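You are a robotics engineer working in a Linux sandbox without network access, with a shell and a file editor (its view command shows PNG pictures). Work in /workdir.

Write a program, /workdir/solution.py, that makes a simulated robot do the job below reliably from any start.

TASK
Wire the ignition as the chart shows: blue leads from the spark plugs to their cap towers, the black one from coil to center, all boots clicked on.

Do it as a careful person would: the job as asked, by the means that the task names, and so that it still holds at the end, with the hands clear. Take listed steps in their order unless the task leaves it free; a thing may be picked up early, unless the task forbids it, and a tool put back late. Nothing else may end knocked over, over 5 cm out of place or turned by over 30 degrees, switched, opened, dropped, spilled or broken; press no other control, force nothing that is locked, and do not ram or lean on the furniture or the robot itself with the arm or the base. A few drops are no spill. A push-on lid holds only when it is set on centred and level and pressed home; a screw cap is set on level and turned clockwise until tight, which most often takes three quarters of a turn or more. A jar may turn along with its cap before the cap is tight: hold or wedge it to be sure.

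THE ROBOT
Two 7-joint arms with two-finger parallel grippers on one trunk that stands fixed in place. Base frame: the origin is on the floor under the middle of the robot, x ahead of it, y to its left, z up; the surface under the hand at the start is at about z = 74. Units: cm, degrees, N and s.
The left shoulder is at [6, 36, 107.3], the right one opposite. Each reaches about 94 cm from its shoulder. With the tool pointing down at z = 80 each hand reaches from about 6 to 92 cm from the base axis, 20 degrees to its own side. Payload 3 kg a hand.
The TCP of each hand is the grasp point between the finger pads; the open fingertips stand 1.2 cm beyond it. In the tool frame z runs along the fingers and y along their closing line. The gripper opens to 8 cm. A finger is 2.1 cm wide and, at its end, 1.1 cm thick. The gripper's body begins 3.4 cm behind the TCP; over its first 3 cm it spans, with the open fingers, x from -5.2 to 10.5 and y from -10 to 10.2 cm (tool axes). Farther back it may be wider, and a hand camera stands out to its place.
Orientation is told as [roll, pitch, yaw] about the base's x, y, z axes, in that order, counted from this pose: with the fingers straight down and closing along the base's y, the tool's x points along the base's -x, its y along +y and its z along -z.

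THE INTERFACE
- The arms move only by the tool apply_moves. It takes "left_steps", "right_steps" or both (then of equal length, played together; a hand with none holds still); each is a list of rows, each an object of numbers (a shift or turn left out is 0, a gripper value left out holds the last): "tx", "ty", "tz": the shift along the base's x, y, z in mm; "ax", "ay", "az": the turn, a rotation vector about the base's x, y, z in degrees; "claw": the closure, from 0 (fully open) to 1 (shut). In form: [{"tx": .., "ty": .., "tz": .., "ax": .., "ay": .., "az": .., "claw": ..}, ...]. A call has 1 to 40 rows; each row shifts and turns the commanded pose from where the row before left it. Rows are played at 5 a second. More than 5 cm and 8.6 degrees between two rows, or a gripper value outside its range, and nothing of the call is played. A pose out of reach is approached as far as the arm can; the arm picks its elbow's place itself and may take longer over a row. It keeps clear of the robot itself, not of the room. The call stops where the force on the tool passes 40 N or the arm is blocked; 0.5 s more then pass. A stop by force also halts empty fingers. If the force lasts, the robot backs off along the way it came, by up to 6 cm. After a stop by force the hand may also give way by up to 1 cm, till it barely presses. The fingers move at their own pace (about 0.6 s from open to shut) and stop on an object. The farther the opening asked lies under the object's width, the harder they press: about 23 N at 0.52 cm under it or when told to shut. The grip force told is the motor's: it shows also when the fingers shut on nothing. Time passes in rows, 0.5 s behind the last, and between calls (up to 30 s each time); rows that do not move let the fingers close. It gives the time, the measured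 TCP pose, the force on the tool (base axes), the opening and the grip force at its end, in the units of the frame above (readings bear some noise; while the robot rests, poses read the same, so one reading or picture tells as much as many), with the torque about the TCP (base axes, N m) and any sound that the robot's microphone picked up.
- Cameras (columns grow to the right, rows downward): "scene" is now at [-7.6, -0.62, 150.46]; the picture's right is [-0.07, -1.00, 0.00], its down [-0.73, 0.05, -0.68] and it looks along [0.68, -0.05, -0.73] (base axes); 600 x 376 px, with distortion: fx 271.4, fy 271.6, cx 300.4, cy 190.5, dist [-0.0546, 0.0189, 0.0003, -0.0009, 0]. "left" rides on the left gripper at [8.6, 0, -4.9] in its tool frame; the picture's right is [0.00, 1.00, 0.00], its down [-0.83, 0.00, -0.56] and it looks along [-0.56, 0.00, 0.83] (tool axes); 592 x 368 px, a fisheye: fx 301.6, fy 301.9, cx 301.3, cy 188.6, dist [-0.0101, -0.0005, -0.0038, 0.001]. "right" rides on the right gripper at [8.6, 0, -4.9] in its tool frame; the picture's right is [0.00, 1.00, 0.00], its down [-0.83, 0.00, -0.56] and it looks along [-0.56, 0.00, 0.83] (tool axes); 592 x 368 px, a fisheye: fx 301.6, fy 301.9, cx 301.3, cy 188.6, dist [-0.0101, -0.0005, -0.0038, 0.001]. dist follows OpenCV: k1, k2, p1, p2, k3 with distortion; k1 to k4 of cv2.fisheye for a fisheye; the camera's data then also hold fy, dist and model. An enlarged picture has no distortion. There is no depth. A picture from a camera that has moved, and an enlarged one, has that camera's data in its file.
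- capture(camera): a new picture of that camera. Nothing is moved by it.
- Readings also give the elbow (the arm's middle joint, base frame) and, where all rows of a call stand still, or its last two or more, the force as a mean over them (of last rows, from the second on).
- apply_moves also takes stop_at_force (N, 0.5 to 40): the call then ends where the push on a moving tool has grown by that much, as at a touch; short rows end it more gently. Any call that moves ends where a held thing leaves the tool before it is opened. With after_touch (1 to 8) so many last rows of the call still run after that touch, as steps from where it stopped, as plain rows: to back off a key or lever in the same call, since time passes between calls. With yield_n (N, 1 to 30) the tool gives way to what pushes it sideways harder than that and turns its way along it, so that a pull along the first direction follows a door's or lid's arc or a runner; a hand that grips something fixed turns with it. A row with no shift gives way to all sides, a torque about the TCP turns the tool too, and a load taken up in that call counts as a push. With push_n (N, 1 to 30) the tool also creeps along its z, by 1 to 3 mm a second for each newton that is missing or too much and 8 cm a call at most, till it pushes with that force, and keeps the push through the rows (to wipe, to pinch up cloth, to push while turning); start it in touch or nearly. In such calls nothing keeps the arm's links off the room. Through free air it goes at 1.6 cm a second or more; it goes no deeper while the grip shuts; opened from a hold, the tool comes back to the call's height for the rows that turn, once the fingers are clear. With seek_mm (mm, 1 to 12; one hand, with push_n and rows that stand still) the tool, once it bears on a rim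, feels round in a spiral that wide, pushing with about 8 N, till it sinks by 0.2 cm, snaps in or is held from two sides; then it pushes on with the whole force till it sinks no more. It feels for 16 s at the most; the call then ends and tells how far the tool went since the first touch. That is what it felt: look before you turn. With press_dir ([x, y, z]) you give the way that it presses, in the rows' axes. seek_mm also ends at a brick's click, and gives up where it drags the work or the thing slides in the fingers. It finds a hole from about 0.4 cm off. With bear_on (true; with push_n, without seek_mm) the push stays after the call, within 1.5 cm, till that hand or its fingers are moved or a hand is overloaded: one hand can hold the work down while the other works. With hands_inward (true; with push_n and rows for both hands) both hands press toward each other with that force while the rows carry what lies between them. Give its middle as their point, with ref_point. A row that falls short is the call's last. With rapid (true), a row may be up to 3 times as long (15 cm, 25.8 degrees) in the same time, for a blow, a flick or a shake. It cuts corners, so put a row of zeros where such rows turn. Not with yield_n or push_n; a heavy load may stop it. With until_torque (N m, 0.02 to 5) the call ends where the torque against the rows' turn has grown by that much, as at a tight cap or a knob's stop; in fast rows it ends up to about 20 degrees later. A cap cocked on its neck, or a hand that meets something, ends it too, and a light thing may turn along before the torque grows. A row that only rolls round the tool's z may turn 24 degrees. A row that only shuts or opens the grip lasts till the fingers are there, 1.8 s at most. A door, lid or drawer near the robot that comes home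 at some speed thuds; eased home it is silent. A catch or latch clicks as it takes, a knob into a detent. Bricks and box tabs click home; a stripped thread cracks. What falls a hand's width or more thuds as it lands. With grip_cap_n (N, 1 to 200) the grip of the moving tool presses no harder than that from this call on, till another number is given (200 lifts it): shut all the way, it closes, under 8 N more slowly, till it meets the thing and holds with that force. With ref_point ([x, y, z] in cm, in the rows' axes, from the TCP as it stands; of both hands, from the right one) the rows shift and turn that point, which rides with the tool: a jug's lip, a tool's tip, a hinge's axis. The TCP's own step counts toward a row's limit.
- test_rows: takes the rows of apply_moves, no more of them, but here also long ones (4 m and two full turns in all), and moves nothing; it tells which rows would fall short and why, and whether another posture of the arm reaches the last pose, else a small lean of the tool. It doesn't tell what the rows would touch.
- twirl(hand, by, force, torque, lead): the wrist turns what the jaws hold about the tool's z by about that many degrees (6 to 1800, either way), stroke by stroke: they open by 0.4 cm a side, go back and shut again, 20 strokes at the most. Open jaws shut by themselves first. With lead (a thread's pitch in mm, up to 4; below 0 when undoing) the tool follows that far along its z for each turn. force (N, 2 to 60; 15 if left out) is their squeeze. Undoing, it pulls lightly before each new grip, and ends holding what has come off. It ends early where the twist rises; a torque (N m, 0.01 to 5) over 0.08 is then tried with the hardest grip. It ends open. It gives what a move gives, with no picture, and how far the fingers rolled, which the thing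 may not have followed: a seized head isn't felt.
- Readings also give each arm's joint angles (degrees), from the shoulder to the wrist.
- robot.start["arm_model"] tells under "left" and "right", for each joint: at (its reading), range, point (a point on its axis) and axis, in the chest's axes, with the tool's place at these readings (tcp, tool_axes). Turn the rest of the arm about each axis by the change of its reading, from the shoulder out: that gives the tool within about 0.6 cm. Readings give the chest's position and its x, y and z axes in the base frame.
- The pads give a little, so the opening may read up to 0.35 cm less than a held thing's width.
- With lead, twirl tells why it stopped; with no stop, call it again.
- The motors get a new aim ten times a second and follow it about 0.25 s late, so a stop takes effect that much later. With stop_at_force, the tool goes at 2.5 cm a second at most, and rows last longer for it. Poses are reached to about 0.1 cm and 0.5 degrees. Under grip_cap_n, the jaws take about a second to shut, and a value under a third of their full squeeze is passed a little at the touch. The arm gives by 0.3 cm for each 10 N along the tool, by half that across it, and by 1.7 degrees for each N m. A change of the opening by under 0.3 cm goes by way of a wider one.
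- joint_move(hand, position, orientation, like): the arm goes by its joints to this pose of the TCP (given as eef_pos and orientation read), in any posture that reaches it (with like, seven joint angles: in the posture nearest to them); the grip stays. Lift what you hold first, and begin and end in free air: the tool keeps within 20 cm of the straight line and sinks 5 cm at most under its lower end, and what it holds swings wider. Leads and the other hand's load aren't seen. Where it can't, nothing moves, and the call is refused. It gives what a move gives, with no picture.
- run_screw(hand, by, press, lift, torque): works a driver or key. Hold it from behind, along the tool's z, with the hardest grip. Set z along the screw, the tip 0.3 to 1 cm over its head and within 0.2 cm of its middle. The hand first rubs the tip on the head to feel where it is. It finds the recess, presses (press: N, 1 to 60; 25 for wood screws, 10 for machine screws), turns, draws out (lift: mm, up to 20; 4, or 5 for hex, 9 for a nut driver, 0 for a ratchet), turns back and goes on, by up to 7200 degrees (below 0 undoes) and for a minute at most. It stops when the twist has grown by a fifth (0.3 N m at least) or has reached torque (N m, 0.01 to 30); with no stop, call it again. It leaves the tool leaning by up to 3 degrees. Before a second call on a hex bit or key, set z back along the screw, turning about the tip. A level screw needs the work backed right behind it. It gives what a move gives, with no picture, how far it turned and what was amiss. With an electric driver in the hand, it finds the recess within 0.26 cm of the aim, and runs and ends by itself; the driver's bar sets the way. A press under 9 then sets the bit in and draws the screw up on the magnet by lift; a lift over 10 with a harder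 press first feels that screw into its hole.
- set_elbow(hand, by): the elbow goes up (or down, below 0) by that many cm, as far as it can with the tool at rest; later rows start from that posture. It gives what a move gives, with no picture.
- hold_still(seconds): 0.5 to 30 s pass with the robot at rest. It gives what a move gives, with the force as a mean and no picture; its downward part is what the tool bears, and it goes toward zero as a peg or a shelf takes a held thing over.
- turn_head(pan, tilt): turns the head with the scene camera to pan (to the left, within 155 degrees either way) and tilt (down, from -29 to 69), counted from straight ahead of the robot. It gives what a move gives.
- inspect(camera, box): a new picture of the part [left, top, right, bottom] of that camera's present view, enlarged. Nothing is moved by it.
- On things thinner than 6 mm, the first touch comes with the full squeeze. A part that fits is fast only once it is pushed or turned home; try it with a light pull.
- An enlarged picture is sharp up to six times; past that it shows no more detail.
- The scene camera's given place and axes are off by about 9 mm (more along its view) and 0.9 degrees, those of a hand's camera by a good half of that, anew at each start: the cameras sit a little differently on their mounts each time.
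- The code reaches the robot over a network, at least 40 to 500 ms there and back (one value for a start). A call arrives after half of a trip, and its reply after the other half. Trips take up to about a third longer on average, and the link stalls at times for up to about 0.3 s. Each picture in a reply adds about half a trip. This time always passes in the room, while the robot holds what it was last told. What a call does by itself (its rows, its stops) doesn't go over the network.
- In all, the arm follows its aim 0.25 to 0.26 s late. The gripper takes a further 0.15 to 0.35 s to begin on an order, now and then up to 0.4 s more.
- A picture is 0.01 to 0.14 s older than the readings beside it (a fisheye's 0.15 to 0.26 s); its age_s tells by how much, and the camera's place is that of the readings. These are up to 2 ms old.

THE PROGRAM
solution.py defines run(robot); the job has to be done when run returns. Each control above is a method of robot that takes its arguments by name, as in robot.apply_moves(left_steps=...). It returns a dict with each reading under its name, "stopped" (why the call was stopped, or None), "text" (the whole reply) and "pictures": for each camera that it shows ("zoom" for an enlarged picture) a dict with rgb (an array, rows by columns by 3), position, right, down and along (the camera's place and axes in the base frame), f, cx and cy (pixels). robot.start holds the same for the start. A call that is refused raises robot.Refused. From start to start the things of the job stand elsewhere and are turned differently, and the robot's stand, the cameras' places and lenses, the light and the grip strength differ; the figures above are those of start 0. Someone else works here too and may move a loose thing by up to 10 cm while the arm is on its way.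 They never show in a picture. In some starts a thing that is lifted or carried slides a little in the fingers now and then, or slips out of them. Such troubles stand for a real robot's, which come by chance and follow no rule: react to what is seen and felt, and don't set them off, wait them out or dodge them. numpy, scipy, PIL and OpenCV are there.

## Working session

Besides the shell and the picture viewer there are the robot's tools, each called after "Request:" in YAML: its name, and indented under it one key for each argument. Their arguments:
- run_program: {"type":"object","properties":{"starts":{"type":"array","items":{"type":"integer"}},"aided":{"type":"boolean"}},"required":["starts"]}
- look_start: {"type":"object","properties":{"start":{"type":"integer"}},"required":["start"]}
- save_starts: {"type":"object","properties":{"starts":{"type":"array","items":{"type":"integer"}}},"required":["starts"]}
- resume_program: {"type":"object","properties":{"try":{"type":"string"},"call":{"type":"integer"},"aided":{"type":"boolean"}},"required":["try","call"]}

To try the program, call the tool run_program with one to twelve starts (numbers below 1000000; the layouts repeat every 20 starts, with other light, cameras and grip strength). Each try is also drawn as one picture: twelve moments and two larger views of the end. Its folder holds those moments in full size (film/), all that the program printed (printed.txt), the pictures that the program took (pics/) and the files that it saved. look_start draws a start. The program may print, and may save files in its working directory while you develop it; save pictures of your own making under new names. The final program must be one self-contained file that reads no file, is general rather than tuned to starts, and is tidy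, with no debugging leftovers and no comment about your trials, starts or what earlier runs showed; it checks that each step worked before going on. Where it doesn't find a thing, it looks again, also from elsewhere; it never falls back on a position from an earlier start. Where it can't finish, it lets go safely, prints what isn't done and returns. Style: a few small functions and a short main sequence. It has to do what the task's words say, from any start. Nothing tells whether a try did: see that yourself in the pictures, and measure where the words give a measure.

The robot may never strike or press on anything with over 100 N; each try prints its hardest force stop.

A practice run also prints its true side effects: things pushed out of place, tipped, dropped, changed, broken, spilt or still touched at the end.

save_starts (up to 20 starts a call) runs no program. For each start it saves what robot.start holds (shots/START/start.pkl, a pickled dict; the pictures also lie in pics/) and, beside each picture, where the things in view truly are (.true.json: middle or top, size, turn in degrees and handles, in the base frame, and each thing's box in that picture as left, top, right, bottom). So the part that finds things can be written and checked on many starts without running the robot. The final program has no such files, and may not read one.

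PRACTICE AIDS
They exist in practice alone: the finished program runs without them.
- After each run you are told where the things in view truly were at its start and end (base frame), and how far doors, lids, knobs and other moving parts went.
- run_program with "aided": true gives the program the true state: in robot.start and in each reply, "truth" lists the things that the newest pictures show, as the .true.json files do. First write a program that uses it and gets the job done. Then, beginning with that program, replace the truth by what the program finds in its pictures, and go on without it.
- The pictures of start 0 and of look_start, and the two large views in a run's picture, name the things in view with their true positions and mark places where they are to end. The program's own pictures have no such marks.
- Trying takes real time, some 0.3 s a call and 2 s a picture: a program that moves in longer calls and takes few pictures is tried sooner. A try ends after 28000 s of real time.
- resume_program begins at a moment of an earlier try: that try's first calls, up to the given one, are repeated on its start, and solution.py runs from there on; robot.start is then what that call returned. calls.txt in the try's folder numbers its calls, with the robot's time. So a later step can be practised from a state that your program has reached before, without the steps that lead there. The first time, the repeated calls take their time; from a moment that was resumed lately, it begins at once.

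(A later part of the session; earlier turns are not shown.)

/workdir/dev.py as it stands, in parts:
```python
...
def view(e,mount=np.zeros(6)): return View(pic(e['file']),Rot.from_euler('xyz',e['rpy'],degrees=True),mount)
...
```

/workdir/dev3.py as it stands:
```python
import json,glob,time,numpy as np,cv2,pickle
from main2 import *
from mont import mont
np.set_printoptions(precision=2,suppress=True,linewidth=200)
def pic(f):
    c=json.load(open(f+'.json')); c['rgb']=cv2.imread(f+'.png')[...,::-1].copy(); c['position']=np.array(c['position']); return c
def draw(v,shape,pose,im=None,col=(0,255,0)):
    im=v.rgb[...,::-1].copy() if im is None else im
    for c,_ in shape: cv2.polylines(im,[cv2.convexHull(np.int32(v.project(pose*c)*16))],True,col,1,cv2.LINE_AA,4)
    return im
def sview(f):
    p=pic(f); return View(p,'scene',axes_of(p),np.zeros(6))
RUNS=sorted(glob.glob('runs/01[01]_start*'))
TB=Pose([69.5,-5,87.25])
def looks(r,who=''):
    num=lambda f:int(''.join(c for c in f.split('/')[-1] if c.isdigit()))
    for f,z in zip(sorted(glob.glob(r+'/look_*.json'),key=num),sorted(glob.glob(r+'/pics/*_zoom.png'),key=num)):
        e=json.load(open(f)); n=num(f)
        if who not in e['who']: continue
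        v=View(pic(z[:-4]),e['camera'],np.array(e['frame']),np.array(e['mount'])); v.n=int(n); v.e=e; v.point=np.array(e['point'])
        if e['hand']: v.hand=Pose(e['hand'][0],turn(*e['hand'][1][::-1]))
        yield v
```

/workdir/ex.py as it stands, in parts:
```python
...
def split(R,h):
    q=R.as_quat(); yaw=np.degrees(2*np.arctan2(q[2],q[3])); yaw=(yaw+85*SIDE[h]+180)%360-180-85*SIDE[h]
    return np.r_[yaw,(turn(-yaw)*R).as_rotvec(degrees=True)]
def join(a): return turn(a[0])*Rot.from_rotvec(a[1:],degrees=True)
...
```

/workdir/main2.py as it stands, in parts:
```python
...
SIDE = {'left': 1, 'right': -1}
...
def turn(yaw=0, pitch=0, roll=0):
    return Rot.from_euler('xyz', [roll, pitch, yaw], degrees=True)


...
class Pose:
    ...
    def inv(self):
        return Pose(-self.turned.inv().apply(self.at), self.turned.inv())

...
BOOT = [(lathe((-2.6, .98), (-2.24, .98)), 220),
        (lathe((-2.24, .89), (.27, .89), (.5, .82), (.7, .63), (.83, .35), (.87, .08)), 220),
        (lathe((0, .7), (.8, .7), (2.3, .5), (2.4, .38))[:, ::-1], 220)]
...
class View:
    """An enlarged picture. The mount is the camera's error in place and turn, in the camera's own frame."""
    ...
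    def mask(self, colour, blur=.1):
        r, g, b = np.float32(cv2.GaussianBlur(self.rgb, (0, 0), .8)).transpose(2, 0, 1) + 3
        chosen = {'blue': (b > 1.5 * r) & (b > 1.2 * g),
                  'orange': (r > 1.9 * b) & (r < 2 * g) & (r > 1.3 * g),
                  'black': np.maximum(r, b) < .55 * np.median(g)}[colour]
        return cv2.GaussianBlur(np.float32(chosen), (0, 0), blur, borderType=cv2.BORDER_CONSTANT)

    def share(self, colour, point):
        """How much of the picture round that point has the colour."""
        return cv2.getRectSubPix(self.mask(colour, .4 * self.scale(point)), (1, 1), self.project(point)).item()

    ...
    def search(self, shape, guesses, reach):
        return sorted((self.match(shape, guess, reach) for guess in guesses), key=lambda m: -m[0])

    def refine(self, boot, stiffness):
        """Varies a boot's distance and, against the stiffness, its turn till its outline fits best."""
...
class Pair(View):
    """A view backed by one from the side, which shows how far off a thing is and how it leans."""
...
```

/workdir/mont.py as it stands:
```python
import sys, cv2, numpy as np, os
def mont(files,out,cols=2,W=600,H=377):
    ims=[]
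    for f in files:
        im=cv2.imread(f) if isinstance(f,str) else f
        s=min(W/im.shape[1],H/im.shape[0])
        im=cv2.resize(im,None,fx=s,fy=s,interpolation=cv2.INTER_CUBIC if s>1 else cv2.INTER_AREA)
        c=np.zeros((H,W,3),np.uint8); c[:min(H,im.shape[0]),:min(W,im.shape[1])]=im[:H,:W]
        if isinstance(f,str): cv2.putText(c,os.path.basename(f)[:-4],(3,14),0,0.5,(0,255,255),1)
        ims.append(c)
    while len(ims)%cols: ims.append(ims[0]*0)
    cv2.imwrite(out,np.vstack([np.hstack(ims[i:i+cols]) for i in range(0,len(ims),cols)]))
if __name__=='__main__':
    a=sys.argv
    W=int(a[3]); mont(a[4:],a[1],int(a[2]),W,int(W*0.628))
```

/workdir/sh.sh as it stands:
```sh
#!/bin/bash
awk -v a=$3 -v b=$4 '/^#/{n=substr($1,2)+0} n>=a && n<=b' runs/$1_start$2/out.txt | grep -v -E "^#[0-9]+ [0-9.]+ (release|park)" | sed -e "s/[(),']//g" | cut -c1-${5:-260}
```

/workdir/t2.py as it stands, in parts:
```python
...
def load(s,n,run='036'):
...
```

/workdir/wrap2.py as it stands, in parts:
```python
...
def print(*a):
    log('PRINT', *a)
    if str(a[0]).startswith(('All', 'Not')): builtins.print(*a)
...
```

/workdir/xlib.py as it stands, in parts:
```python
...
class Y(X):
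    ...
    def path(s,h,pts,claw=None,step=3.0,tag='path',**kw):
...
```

```bash
cd /workdir && cp main.py solution.py; for s in 10 11 12 13 14 15; do echo == $s; grep -E "LEAD|FAULT|PRINT|pop|LAID|FELL|PINCH|SIDE|Trace|Error" runs/042_start$s/out.txt | sed -e "s/[(),']//g" -e 's/^LEAD \(lead .\|coil\).*/LEAD \1/' | cut -c1-110 | tr -s ' ' | tr '\n' '|'; echo; done
```

```text
== 10
SIDE TEST| FELL 67 0 before 64| PINCHES 113 4006 3876 2179 4.9s| LAID OUT|LEAD lead 3|PRINT lead 3: the left hand needs a better grip|LEAD lead 6|FAULT fit1 right 8 14|PRINT lead 6: the right hand lost its boot|FAULT lift left 12 25|PRINT lead 6: the left hand lost its boot| FELL 287 191 before 231| FELL 290 192 before 231| PINCHES 336 12837 1079 37 4.9s|PRINT lead 6: stopped in row 5 right hand: the force on the tool changed by as much as was asked; the commande| FELL 351 172 before 231| FELL 354 174 before 231| PINCHES 400 13210 708 0 5.2s|PRINT lead 6: no blue cable lies in the open| FELL 403 173 before 231| FELL 406 171 before 231| PINCHES 452 13280 704 0 4.8s|PRINT lead 6: no blue cable lies in the open|
== 11
SIDE TEST| FELL 67 0 before 64| PINCHES 113 4047 5590 1732 6.7s|PRINT side stopped in row 7 right hand: the force on the tool changed by as much as was asked; the commanded p|LEAD lead 3|LEAD lead 6|LEAD lead 5|PRINT lead 5: the left hand lost its boot| FELL 285 0 before 258|PRINT lead 5: the left hand needs a better grip|FAULT fit1 right 11 19|PRINT lead 5: the right hand lost its boot|FAULT lift left 15 26|PRINT lead 5: the left hand lost its boot| FELL 367 101 before 258| FELL 370 99 before 258| PINCHES 416 15624 820 520 6.3s| LAID OUT|PRINT lead 5: the right hand needs a better grip|LEAD lead 2|FAULT fit2 left 19 25|PRINT lead 2: the left hand lost its boot|#603 894.3 unplug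 r [55.43 1.84 85.41] [0 -9 -20] [1 0 0] 1.69 44 heard: pop|FAULT lift right 13 31|PRINT lead 2: the right hand lost its boot| FELL 612 92 before 536| FELL 615 91 before 536| PINCHES 661 16198 1634 13 7.2s| LAID OUT|PRINT lead 2: the right hand needs a better grip|
== 12
SIDE TEST| FELL 67 0 before 64| PINCHES 113 4088 4199 2051 4.5s|PRINT side stopped in row 6 right hand: the force on the tool changed by as much as was asked; the commanded p|LEAD lead 3|LEAD lead 6|LEAD lead 5|FAULT fit1 right 6 19|PRINT lead 5: the right hand lost its boot|FAULT lift left 3 23|PRINT lead 5: the left hand lost its boot| FELL 314 219 before 258| FELL 317 219 before 258| PINCHES 363 13343 1633 94 4.9s|PRINT lead 5: stopped in row 6 right hand: the force on the tool changed by as much as was asked; the commande| FELL 379 199 before 258| FELL 382 199 before 258| PINCHES 428 12663 1751 477 5.4s|PRINT lead 5: stopped in row 5 left hand: the force on the tool changed by as much as was asked; the commanded| FELL 437 202 before 258|
== 13
LEAD lead 3|LEAD lead 6|LEAD lead 5|LEAD lead 2|FAULT fit2 left 11 25|PRINT lead 2: the left hand lost its boot|#326 593.0 unplug r [55.53 1.76 85.27] [1 -9 -25] [0 0 0] 1.72 39 heard: pop|FAULT lift right 7 34|PRINT lead 2: the right hand lost its boot| FELL 335 165 before 259| FELL 338 164 before 259| PINCHES 384 15932 1915 3 6.1s| LAID OUT|PRINT lead 2: the free boot is not to be seen|PRINT lead 2: the free boot is not to be seen|PRINT lead 2: the free boot is not to be seen|PRINT lead 2: the free boot is not to be seen| LAID OUT|PRINT lead 2: the free boot is not to be seen|PRINT lead 2: the free boot is not to be seen|PRINT lead 2: the free boot is not to be seen| LAID OUT|PRINT lead 2: the free boot is not to be seen|PRINT lead 2: the free boot is not to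 be seen|PRINT lead 2: the free boot is not to be seen| LAID OUT|PRINT lead 2: the boot is not where it was|PRINT lead 2: what lies there is no blue boot|PRINT lead 2: the boot is not where it was|
== 14
SIDE TEST| FELL 67 0 before 64| PINCHES 113 4087 3421 2023 6.3s|PRINT side stopped in row 7 right hand: the force on the tool changed by as much as was asked; the commanded p|LEAD lead 3|FAULT fit1 left 14 19|PRINT lead 3: the left hand lost its boot|FAULT lift right 4 22|PRINT lead 3: the right hand lost its boot| FELL 184 190 before 128| FELL 187 189 before 128| PINCHES 233 13307 820 0 9.2s|PRINT lead 3: no blue cable lies in the open| FELL 236 189 before 128| FELL 239 188 before 128| PINCHES 285 13367 794 0 8.4s|PRINT lead 3: no blue cable lies in the open| FELL 288 190 before 128|
== 15
LEAD lead 3|LEAD lead 6|LEAD lead 5|LEAD lead 2|LEAD lead 1|LEAD lead 4|FAULT fit1 right 8 18|PRINT lead 4: the right hand lost its boot|FAULT lift left 10 23|PRINT lead 4: the left hand lost its boot| FELL 445 87 before 389| FELL 448 87 before 389| PINCHES 494 15309 1262 7 6.6s| LAID OUT|PRINT lead 4: the right hand needs a better grip|
```

```bash
cd /workdir && for s in 11 12 14; do ./sh.sh 042 $s 114 124 210; echo; done; ./sh.sh 042 10 337 348 210; echo; ./sh.sh 042 12 364 376 210;  ./sh.sh 042 12 429 436 210
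python3 - <<'E'
import cv2,glob
from mont import mont
fs=['11/cab_113','11/held_*','10/cab_336','10/held_3*','10/ov_400','12/cab_363','12/held_3*','12/cab_428','14/cab_233','13/cab_384','11/cab_661','15/cab_494']
ims=[]
for f in fs:
    g=sorted(glob.glob('runs/042_start'+f+'.jpg'))
    if not g: continue
    im=cv2.imread(g[0])
    if im.shape[1]>1000 and '113' not in f: im=im[60:660,300:1020]
    im=np=im.copy(); cv2.putText(im,g[0][14:],(5,30),0,1,(0,255,255),2); ims.append(im)
mont(ims,'m.jpg',4,500,420)
E
```

```text
#115 125.2 pick_cable<lay_out<lay_out r [61.04 -33.75 81.43] [0 0 0] [0 0 0] 1.62 0
#116 128.1 pick_cable<lay_out<lay_out r [60.77 -33.91 75.36] [0 0 0] [-1 0 -1] 1.62 0
#117 129.6 pick_cable<lay_out<lay_out r [60.75 -33.91 75.36] [0 0 0] [0 0 0] 0.59 44
#118 131.4 draw_up<_draw<pick_cable<lay_out<lay_out r [60.77 -33.94 78.32] [0 0 0] [0 0 0] 0.59 44
#122 135.8 pick_cable<lay_out<lay_out r [60.64 -33.78 82.65] [0 0 0] [-4 0 -7] 0.59 44
PRINT side stopped in row 7 right hand: the force on the tool changed by as much as was asked; the commanded pose now lies on the rows line as far along as the tool got
LEAD lead 3 [55.42 -2.73 82.99] [73.75 -2.44 88.09]

#115 120.6 pick_cable<lay_out<lay_out r [60.05 -33.82 81.3] [0 0 0] [0 0 1] 1.59 0
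#116 123.5 pick_cable<lay_out<lay_out r [60.23 -33.83 75.48] [0 0 0] [0 0 0] 1.59 0
#117 124.9 pick_cable<lay_out<lay_out r [60.23 -33.83 75.47] [0 0 0] [0 -1 1] 0.63 28
#118 126.7 draw_up<_draw<pick_cable<lay_out<lay_out r [60.14 -33.82 78.5] [0 0 0] [0 -1 0] 0.63 28
#122 130.8 pick_cable<lay_out<lay_out r [59.97 -33.86 82.49] [0 0 0] [-3 1 -6] 0.63 28
PRINT side stopped in row 6 right hand: the force on the tool changed by as much as was asked; the commanded pose now lies on the rows line as far along as the tool got
LEAD lead 3 [55.5  -2.77 82.95] [73.83 -2.53 88.05]

#115 153.8 pick_cable<lay_out<lay_out r [62.5 -38.66 81.4] [0 0 0] [0 0 1] 1.39 0
#116 156.9 pick_cable<lay_out<lay_out r [62.64 -38.34 75.5] [0 0 0] [1 0 1] 1.39 0
#117 158.5 pick_cable<lay_out<lay_out r [62.6 -38.34 75.5] [0 0 0] [0 1 0] 0.63 41
#118 160.5 draw_up<_draw<pick_cable<lay_out<lay_out r [62.5 -38.27 78.37] [0 0 0] [0 0 -1] 0.63 41
#122 165.9 pick_cable<lay_out<lay_out r [62.49 -38.48 83.25] [0 0 0] [-1 -1 -7] 0.63 42
PRINT side stopped in row 7 right hand: the force on the tool changed by as much as was asked; the commanded pose now lies on the rows line as far along as the tool got
LEAD lead 3 [55.42 -2.72 82.89] [73.75 -2.48 87.99]

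#338 483.5 pick_cable<lay_out<lay_out r [67.82 -8.34 93.66] [0 0 -60] [0 0 0] 1.74 0
#339 486.5 pick_cable<lay_out<lay_out r [68.06 -8.31 87.64] [0 0 -60] [0 0 0] 1.74 0
#340 487.9 pick_cable<lay_out<lay_out r [67.94 -8.36 87.64] [-1 0 -60] [-5 -2 2] 0.68 22
#341 489.7 draw_up<_draw<pick_cable<lay_out<lay_out r [68.1 -8.33 90.67] [0 0 -60] [-1 0 0] 0.65 22
#345 493.1 pick_cable<lay_out<lay_out r [67.91 -8.29 93.14] [0 0 -60] [-2 2 -4] 0.65 22
PRINT lead 6: stopped in row 5 right hand: the force on the tool changed by as much as was asked; the commanded pose now lies on the rows line as far along as the tool got
   FELL 351 172 before 231
   FELL 354 174 before 231

#365 460.8 pick_cable<lay_out<lay_out r [65.85 -10.31 93.32] [0 0 60] [0 0 0] 1.74 0
#366 463.8 pick_cable<lay_out<lay_out r [65.88 -10.41 87.48] [0 0 60] [1 0 1] 1.74 0
#367 465.1 pick_cable<lay_out<lay_out r [65.9 -10.45 87.47] [0 0 60] [-1 0 1] 0.64 28
#368 466.9 draw_up<_draw<pick_cable<lay_out<lay_out r [65.93 -10.45 90.43] [0 0 60] [1 0 0] 0.64 28
#372 477.3 pick_cable<lay_out<lay_out r [63.13 -9.46 110.98] [0 0 60] [0 1 -3] 0.64 28
#373 480.2 lay_out<lay_out r [63.08 -9.5 114.9] [0 1 60] [0 3 -11] 0.64 28
PRINT lead 5: stopped in row 6 right hand: the force on the tool changed by as much as was asked; the commanded pose now lies on the rows line as far along as the tool got
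   FELL 379 199 before 258
   FELL 382 199 before 258
#430 547.1 pick_cable<lay_out<lay_out l [52.93 -0.03 86.92] [0 0 15] [0 0 -1] 1.6 0
#431 549.7 pick_cable<lay_out<lay_out l [53.04 -0.17 83.19] [0 0 15] [0 0 -1] 1.6 0
PRINT lead 5: stopped in row 5 left hand: the force on the tool changed by as much as was asked; the commanded pose now lies on the rows line as far along as the tool got
   FELL 437 202 before 258
```

View /workdir/m.jpg

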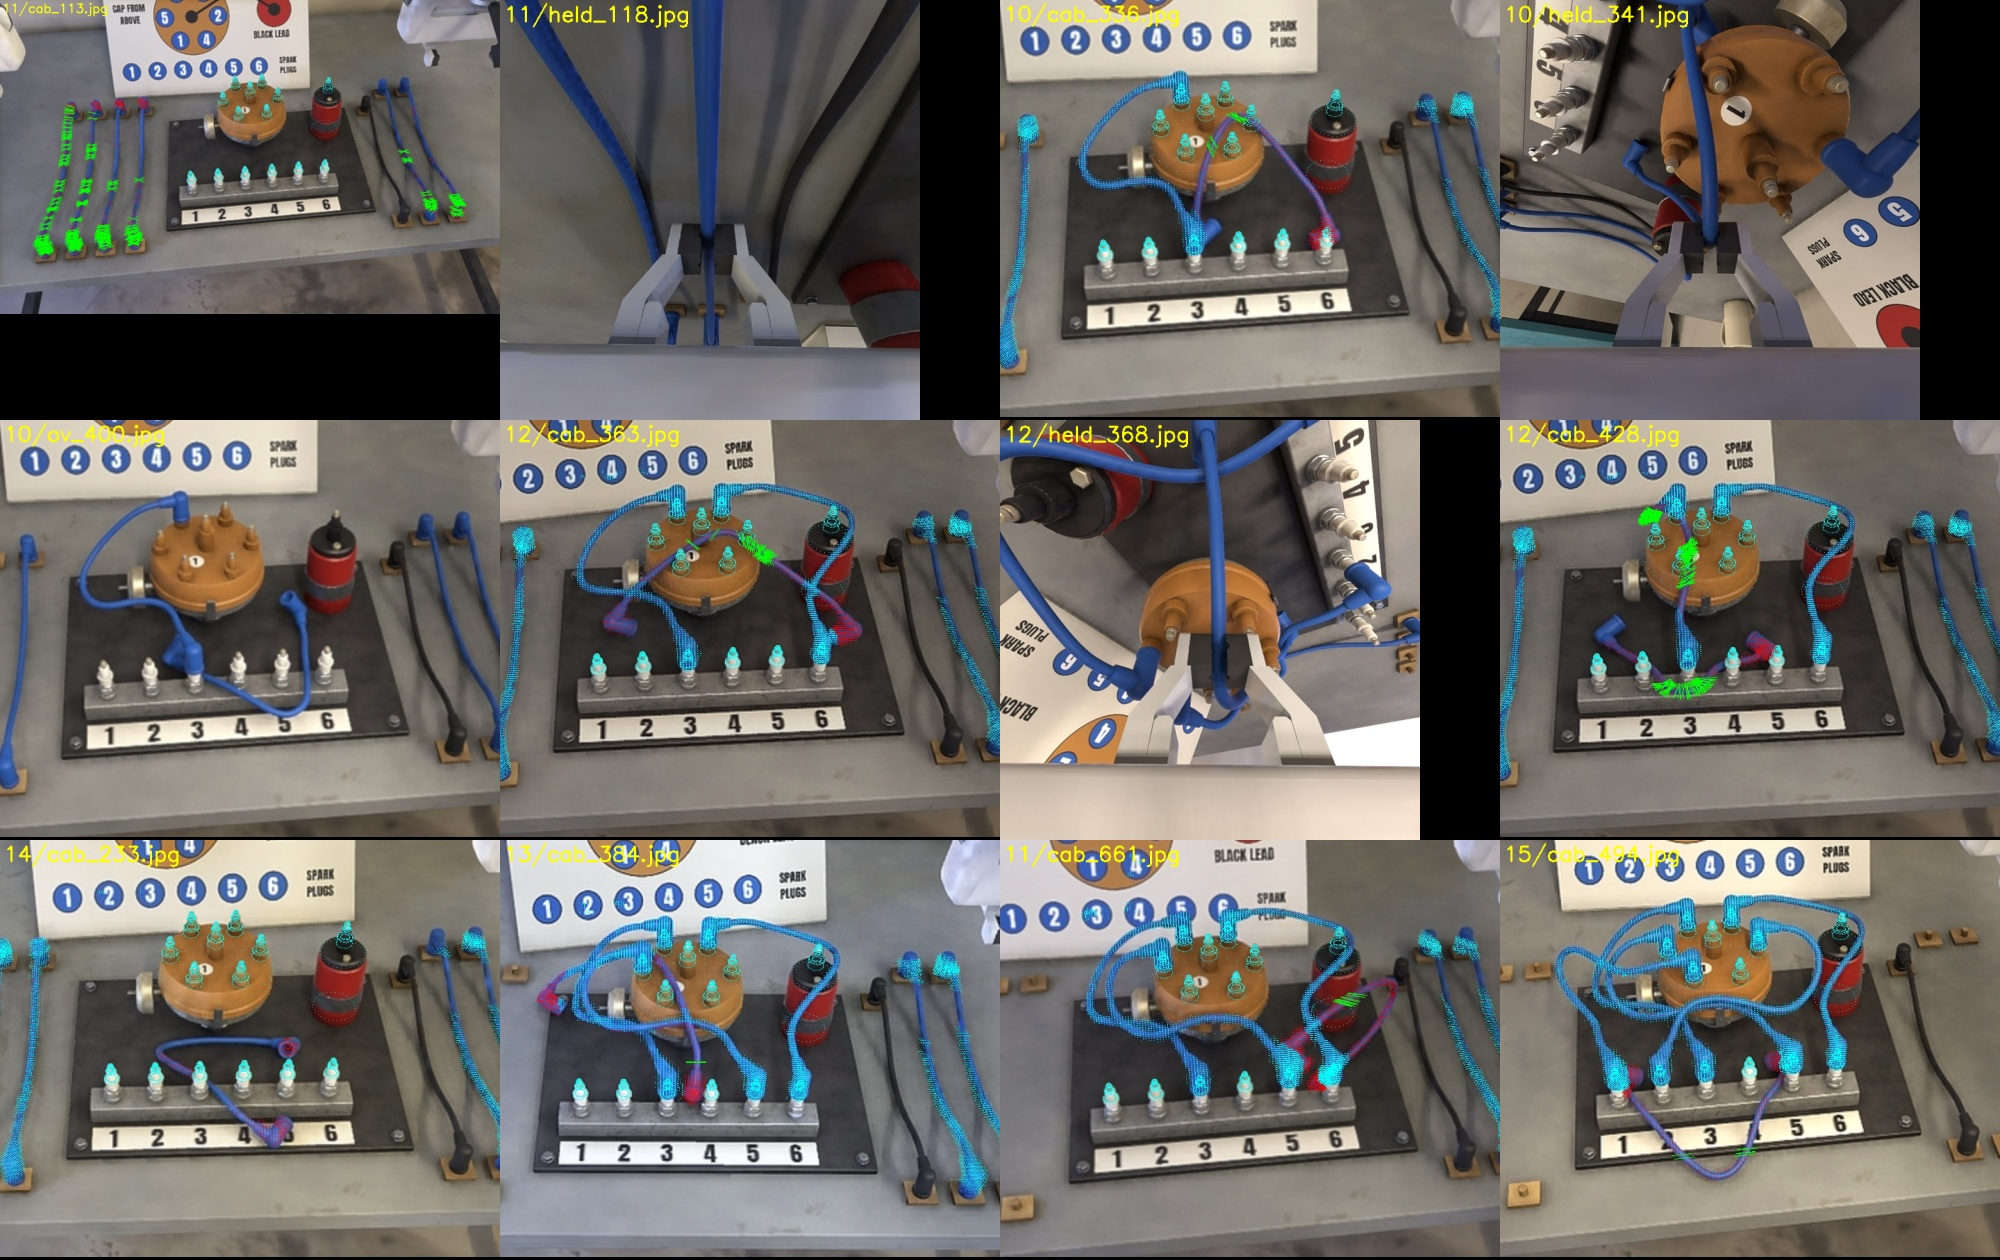

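```bash
cd /workdir && ./sh.sh 042 13 385 720 200 | grep -E "FIT|PRINT|LAID|hang|lay_out" | cut -c1-170 | head -60
python3 - <<'E'
import cv2,glob
from mont import mont
fs=sorted(glob.glob('runs/042_start13/fit_*.jpg')); fs=[f for f in fs if int(f[-7:-4])>385]
print(len(fs)); ims=[cv2.imread(f) for f in fs[:18]]
mont(ims,'m.jpg',6,330,330)
E
```

```text
#386 691.8 pick_cable<lay_out<lay_out r [58.53 -5.68 88.29] [0 0 0] [0 0 0] 2.35 0
#387 695.1 pick_cable<lay_out<lay_out r [58.37 -5.89 82.46] [0 0 0] [0 1 1] 2.35 0
#388 696.8 pick_cable<lay_out<lay_out r [58.44 -5.94 82.39] [0 0 0] [1 1 1] 0.6 39
#389 699.0 draw_up<_draw<pick_cable<lay_out<lay_out r [58.44 -6.0 85.38] [0 0 0] [0 0 -1] 0.6 39
#393 713.9 pick_cable<lay_out<lay_out r [63.8 0.1 110.89] [0 0 0] [1 0 -1] 0.59 39
#394 730.6 lay_out<lay_out r [60.31 -24.24 126.0] [0 0 0] [0 0 -1] 0.59 39
#395 747.2 lay_out<lay_out r [58.51 -47.01 110.11] [0 0 0] [0 0 -1] 0.59 40
#396 762.9 lay_out<lay_out r [79.12 -47.02 79.29] [0 0 0] [-1 1 4] 0.59 39
   LAID OUT
   FIT 410 pick right score 0.57 [ 78.46 -49.21  76.1 ] [ 31. -27. -56.]  4.2s
   FIT 415 seize<pick right score 0.61 [ 78.28 -49.31  76.45] [ 29. -27. -55.] vs guess [ 0.15 -0.02  0.39] [-0.5  0.5  1.3]  0.6s
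#420 810.7 hang<catch r [61.1 -38.5 132.79] [0 25 105] [0 0 0] 1.01 39
#421 812.0 hang<catch r [59.78 -37.22 133.88] [0 27 120] [0 0 1] 1.01 39
   FIT 426 untwist<catch left score 0.00 [ 55.18 -34.14 106.35] [ 60. -86.  90.] vs guess [ 0.  0. -5.] [-120.    0.    0.]  1.8s
   FIT 426 untwist<catch left score 0.00 [ 55.18 -34.14 106.35] [ 60. -86.  90.] vs guess [ 0.  0. -5.] [-120.    0.    0.]  1.3s
PRINT lead 2: the free boot is not to be seen
#434 839.4 hang<catch r [59.92 -37.33 133.86] [0 27 119] [0 0 -1] 1.01 39
   FIT 439 untwist<catch left score 0.00 [ 55.18 -34.14 106.35] [ 60. -86.  90.] vs guess [ 0.  0. -5.] [-120.    0.    0.]  1.4s
   FIT 439 untwist<catch left score 0.00 [ 55.18 -34.14 106.35] [ 60. -86.  90.] vs guess [ 0.  0. -5.] [-120.    0.    0.]  1.1s
PRINT lead 2: the free boot is not to be seen
#447 866.1 hang<catch r [59.89 -37.33 134.0] [0 27 119] [0 0 0] 1.01 40
   FIT 452 untwist<catch left score 0.00 [ 55.18 -34.14 106.35] [ 60. -86.  90.] vs guess [ 0.  0. -5.] [-120.    0.    0.]  1.9s
   FIT 452 untwist<catch left score 0.00 [ 55.18 -34.14 106.35] [ 60. -86.  90.] vs guess [ 0.  0. -5.] [-120.    0.    0.]  1.2s
PRINT lead 2: the free boot is not to be seen
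#460 893.3 hang<catch r [59.86 -37.32 133.9] [0 27 120] [0 0 0] 1.01 39
   FIT 465 untwist<catch left score 0.00 [ 55.18 -34.14 106.35] [ 60. -86.  90.] vs guess [ 0.  0. -5.] [-120.    0.    0.]  2.0s
   FIT 465 untwist<catch left score 0.00 [ 55.18 -34.14 106.35] [ 60. -86.  90.] vs guess [ 0.  0. -5.] [-120.    0.    0.]  1.5s
PRINT lead 2: the free boot is not to be seen
#473 934.5 lay_out<lay_out r [60.75 -47.07 106.83] [0 0 0] [-1 0 0] 1.01 39
#474 948.7 lay_out<lay_out r [79.08 -47.1 79.02] [0 0 0] [1 -1 0] 1.0 39
   LAID OUT
   FIT 488 pick right score 0.58 [ 77.9  -47.11  76.88] [ 28. -21.  -8.]  4.7s
   FIT 493 seize<pick right score 0.60 [ 78.02 -47.19  76.6 ] [ 30. -22.  -5.] vs guess [ 0.02 -0.2  -0.23] [3.2 0.2 2.3]  0.5s
#498 993.9 hang<catch r [59.94 -37.57 134.21] [0 21 120] [0 0 -1] 0.97 39
   FIT 503 untwist<catch left score 0.00 [ 55.13 -34.17 106.35] [ 60. -86.  90.] vs guess [-0.  0. -5.] [-120.    0.    0.]  2.2s
   FIT 503 untwist<catch left score 0.00 [ 55.13 -34.17 106.35] [ 60. -86.  90.] vs guess [-0.  0. -5.] [-120.    0.    0.]  1.7s
PRINT lead 2: the free boot is not to be seen
#511 1021.7 hang<catch r [59.98 -37.46 134.13] [0 22 120] [0 0 0] 0.97 39
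   FIT 516 untwist<catch left score 0.00 [ 55.13 -34.17 106.35] [ 60. -86.  90.] vs guess [-0.  0. -5.] [-120.    0.    0.]  2.4s
   FIT 516 untwist<catch left score 0.00 [ 55.13 -34.17 106.35] [ 60. -86.  90.] vs guess [-0.  0. -5.] [-120.    0.    0.]  2.0s
PRINT lead 2: the free boot is not to be seen
#524 1050.7 hang<catch r [59.98 -37.46 134.14] [0 22 120] [0 0 -1] 0.97 39
   FIT 529 untwist<catch left score 0.00 [ 55.13 -34.17 106.35] [ 60. -86.  90.] vs guess [-0.  0. -5.] [-120.    0.    0.]  2.0s
   FIT 529 untwist<catch left score 0.00 [ 55.13 -34.17 106.35] [ 60. -86.  90.] vs guess [-0.  0. -5.] [-120.    0.    0.]  1.6s
PRINT lead 2: the free boot is not to be seen
#537 1091.5 lay_out<lay_out r [61.29 -47.02 106.04] [0 0 0] [1 -1 -1] 0.97 39
#538 1105.3 lay_out<lay_out r [79.06 -47.0 78.98] [0 0 0] [0 0 -1] 0.97 39
   LAID OUT
   FIT 552 pick right score 0.62 [ 64.77 -40.51  75.02] [-86.  -2.  32.]  4.0s
   FIT 557 seize<pick right score 0.61 [ 64.8  -40.55  75.  ] [-85.  -3.  33.] vs guess [ 0.    0.02 -0.05] [ 1.  -0.5 -1.4]  0.6s
#562 1150.3 hang<catch r [54.47 -34.52 134.75] [0 3 6] [0 0 -1] 0.95 39
   FIT 567 untwist<catch left score 0.35 [ 62.9  -36.84 111.16] [118. -88. 165.] vs guess [ 4.92 -0.77 -3.61] [12.8  3.2 -2.3]  6.2s
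   FIT 567 untwist<catch left score 0.28 [ 63.71 -36.63 109.27] [-153.  -64.   93.] vs guess [ 3.05  0.03 -3.26] [ 29.8 -22.1   4.5]  2.1s
PRINT lead 2: the free boot is not to be seen
#575 1184.3 hang<catch r [54.39 -34.55 134.76] [0 3 5] [0 -1 -1] 0.94 39
   FIT 580 untwist<catch left score 0.35 [ 62.87 -36.78 111.16] [104. -85. 178.] vs guess [ 4.92 -0.8  -3.55] [11.6  3.3 -5.4]  3.5s
   FIT 580 untwist<catch left score 0.38 [ 63.4  -39.05 111.16] [-161.  -72.  121.] vs guess [ 4.76 -0.27 -5.81] [ 49.5 -14.2  -3.8]  2.2s
PRINT lead 2: the free boot is not to be seen
#588 1215.7 hang<catch r [54.37 -34.52 134.74] [0 3 6] [0 0 0] 0.94 39
   FIT 593 untwist<catch left score 0.35 [ 62.83 -36.83 111.08] [110. -85. 172.] vs guess [ 4.84 -0.85 -3.6 ] [11.7  2.8 -5.2]  3.8s
28
```

View /workdir/m.jpg

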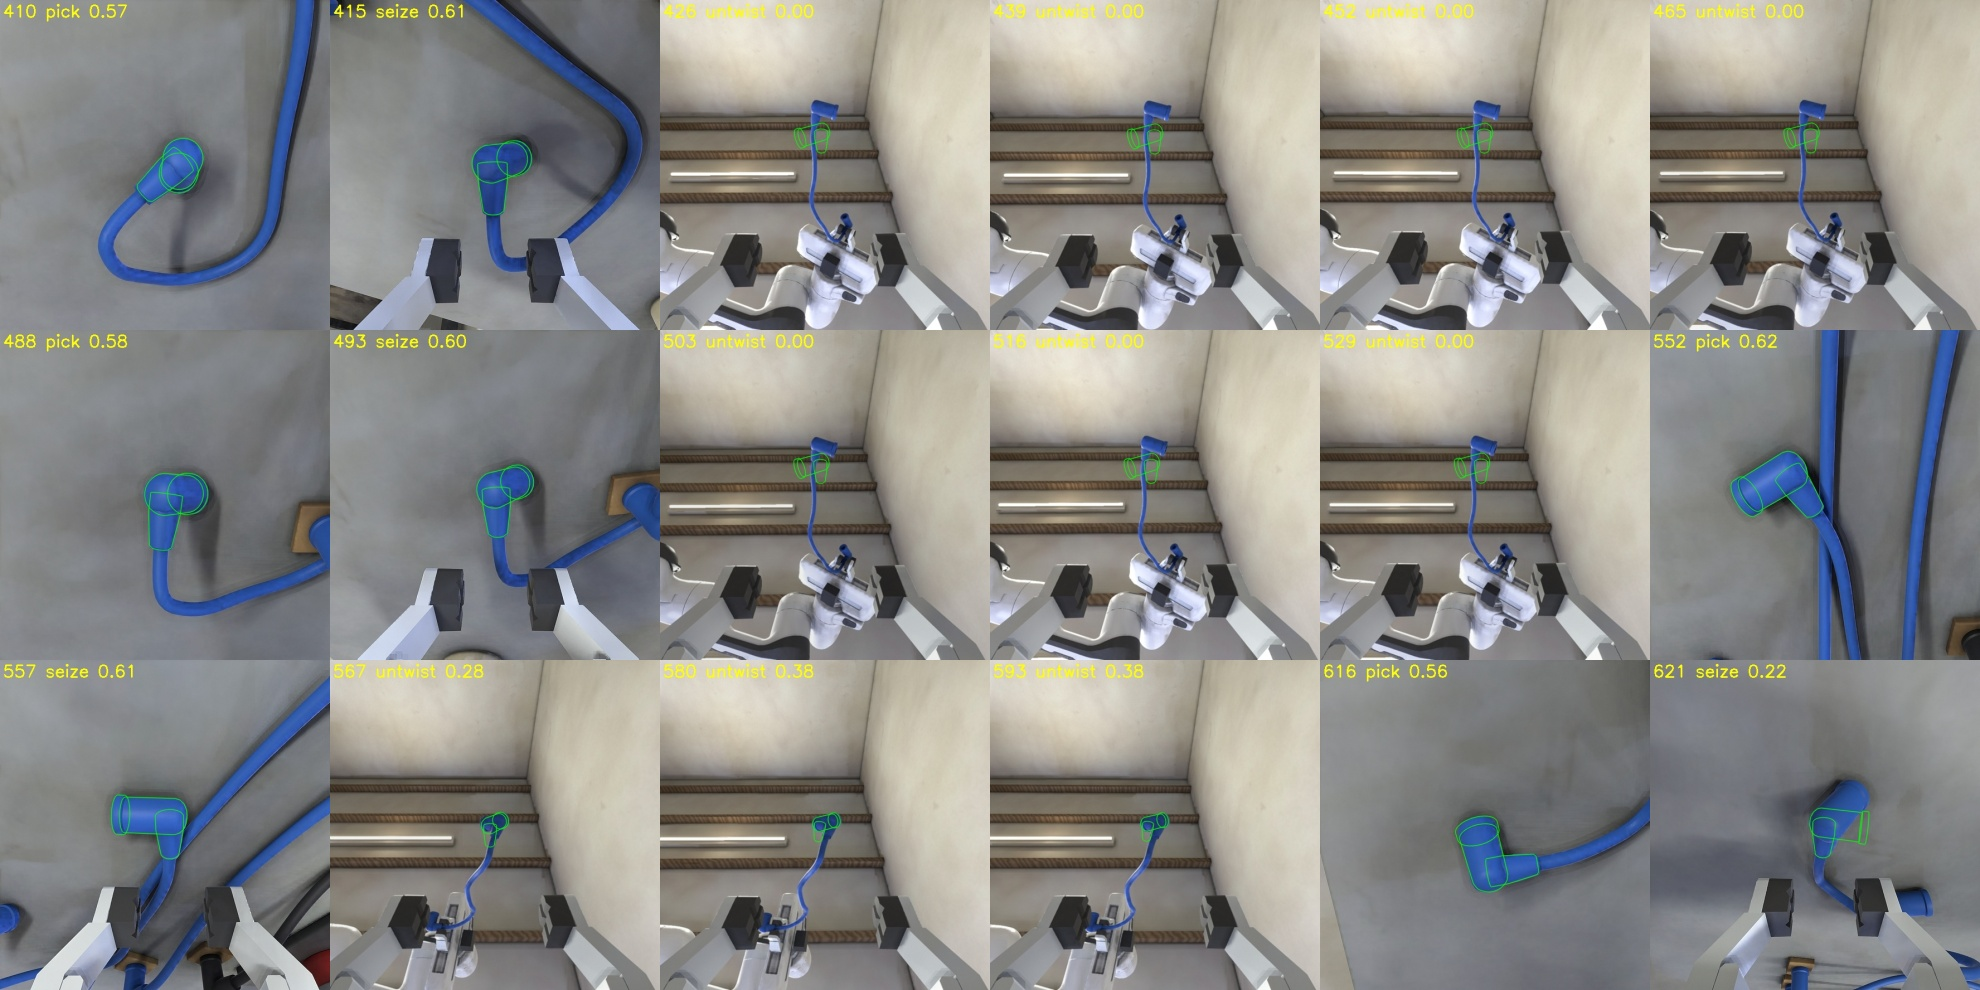

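```bash
cd /workdir && cat > t7.py <<'E'
from dev3 import *
import os, sys, copy
num=lambda f:int(''.join(c for c in f.split('/')[-1] if c.isdigit()))
def pairs(r):
    ins=[int(l.split()[0]) for l in open(r+'/calls.txt') if l.split()[-1]=='inspect']
    zs=sorted(glob.glob(r+'/pics/*_zoom.png'),key=num)
    if len(ins)!=len(zs): return
    z=dict(zip(ins,zs)); L=[(num(f),json.load(open(f))) for f in sorted(glob.glob(r+'/look_*.json'),key=num)]
    coil=1e9; n=0; fits={}
    for l in open(r+'/out.txt'):
        if l.startswith('#'): n=int(l.split()[0][1:])
        if l.startswith('LEAD coil'): coil=n
        if ' FIT ' in l and 'untwist' in l: fits.setdefault(int(l.split()[1]),[]).append(float(l.split()[5]))
    for (n,a),(m,b) in zip(L,L[1:]):
        if 'untwist' in a['who'] and a['camera']!='scene' and b['camera']=='scene' and n in fits:
            yield dict(r=r,n=n,fits=fits[n],colour='black' if n>coil else 'blue',at=a['point'],hand=a['camera'],v=[(z[k][:-4],e['camera'],e['frame'],e['mount']) for k,e in((n,a),(m,b))])
def mk(p): return [View(pic(f),c,np.array(fr),np.array(mo)) for f,c,fr,mo in p['v']], Pose(p['at'],turn(-90*SIDE[p['hand']],-94))
if __name__=='__main__':
    P=[p for r in sorted(glob.glob('runs/0[2-4]*')) if os.path.exists(r+'/out.txt') and os.path.exists(r+'/calls.txt') for p in pairs(r)]
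    pickle.dump(P,open('untw.pkl','wb')); print(len(P),sum(p['colour']=='black' for p in P))
    for p in P:
        if p['fits'][0]<.45: print(p['r'],p['n'],p['colour'],p['fits'])
E
python3 t7.py
```

```text
204 15
runs/036_start1 627 blue [0.38, 0.3]
runs/036_start1 640 blue [0.4, 0.33]
runs/036_start1 653 blue [0.39, 0.32]
runs/036_start1 666 blue [0.44]
runs/036_start1 673 blue [0.35, 0.48]
runs/036_start1 740 blue [0.0, 0.31]
runs/036_start1 753 blue [0.0, 0.3]
runs/036_start1 766 blue [0.0, 0.3]
runs/036_start1 779 blue [0.0, 0.29]
runs/036_start1 845 blue [0.41]
runs/036_start1 852 blue [0.29, 0.51]
runs/036_start1 885 blue [0.39, 0.51]
runs/042_start13 426 blue [0.0, 0.0]
runs/042_start13 439 blue [0.0, 0.0]
runs/042_start13 452 blue [0.0, 0.0]
runs/042_start13 465 blue [0.0, 0.0]
runs/042_start13 503 blue [0.0, 0.0]
runs/042_start13 516 blue [0.0, 0.0]
runs/042_start13 529 blue [0.0, 0.0]
runs/042_start13 567 blue [0.35, 0.28]
runs/042_start13 580 blue [0.35, 0.38]
runs/042_start13 593 blue [0.35, 0.38]
```

```bash
cd /workdir && cat > t8.py <<'E'
from t7 import *
P=pickle.load(open('untw.pkl','rb'))
H=[p for p in P if p['fits'][0]<.45 and p['n'] in(627,666,673,740,845,852,885,426,503,567,580)]
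def narrowed(v,colour):
    v=copy.copy(v); v.edges=v.edges*(v.mask(colour,3)>.03)[...,None]; return v
import main2
main2.GOOD_FIT=0
def fit(view,guesses,colour):
    likely=(b for _,b in view.search(BOOT,guesses,9) if view.share(colour,b*-Z)>.5)
    return max((view.refine(b,.002) for b in islice(likely,3)),key=lambda m:m[0],default=(0,guesses[0]))
if __name__=='__main__':
    ims=[]
    for p in H:
        vs,e=mk(p); f,s=[narrowed(v,p['colour']) for v in vs]; t=time.time()
        g=[e*Pose(k*Z,turn(roll=r)) for k in(-5,0,4) for r in range(-180,180,20)]
        sc,b=fit(Pair(f,s),g,p['colour']); d=e.inv()*b
        print(p['r'],p['n'],p['fits'],'%.2f'%sc,d.at,d.turned.as_rotvec(degrees=True).round(),'%.1fs'%(time.time()-t))
        for v in vs:
            im=draw(v,BOOT,b); cv2.putText(im,'%d %.2f'%(p['n'],sc),(5,30),0,1,(0,255,255),2); ims.append(im)
    mont(ims,'m.jpg',6,330,330)
E
python3 t8.py
```

```text
runs/036_start1 627 [0.38, 0.3] 0.36 [ 4.41 -0.22 -5.09] [ 50. -10.  -5.] 6.1s
runs/036_start1 666 [0.44] 0.39 [ 3.98  1.43 -5.54] [-177.   21.  -24.] 5.9s
runs/036_start1 673 [0.35, 0.48] 0.31 [-0.07 -0.04 -0.24] [174. -16. -20.] 6.4s
runs/036_start1 740 [0.0, 0.31] 0.44 [ 3.95  1.   -5.03] [-166.  -19.  -47.] 5.8s
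runs/036_start1 845 [0.41] 0.37 [-0.89  0.15 -1.71] [78.  8. -4.] 6.0s
runs/036_start1 852 [0.29, 0.51] 0.36 [ 1.76  0.7  -1.22] [ -5. -16.   7.] 6.0s
runs/036_start1 885 [0.39, 0.51] 0.64 [-0.91  0.3  -1.79] [-176.   10.   29.] 6.8s
runs/042_start13 426 [0.0, 0.0] 0.63 [ -0.08  -0.52 -11.22] [99. -9. -9.] 6.4s
runs/042_start13 503 [0.0, 0.0] 0.63 [  0.81  -0.48 -11.48] [107.  -7. -11.] 6.5s
runs/042_start13 567 [0.35, 0.28] 0.36 [ 4.6   1.04 -3.82] [  7.   1. -20.] 6.0s
runs/042_start13 580 [0.35, 0.38] 0.36 [ 4.92 -0.8  -3.56] [11.  3. -5.] 6.0s
```

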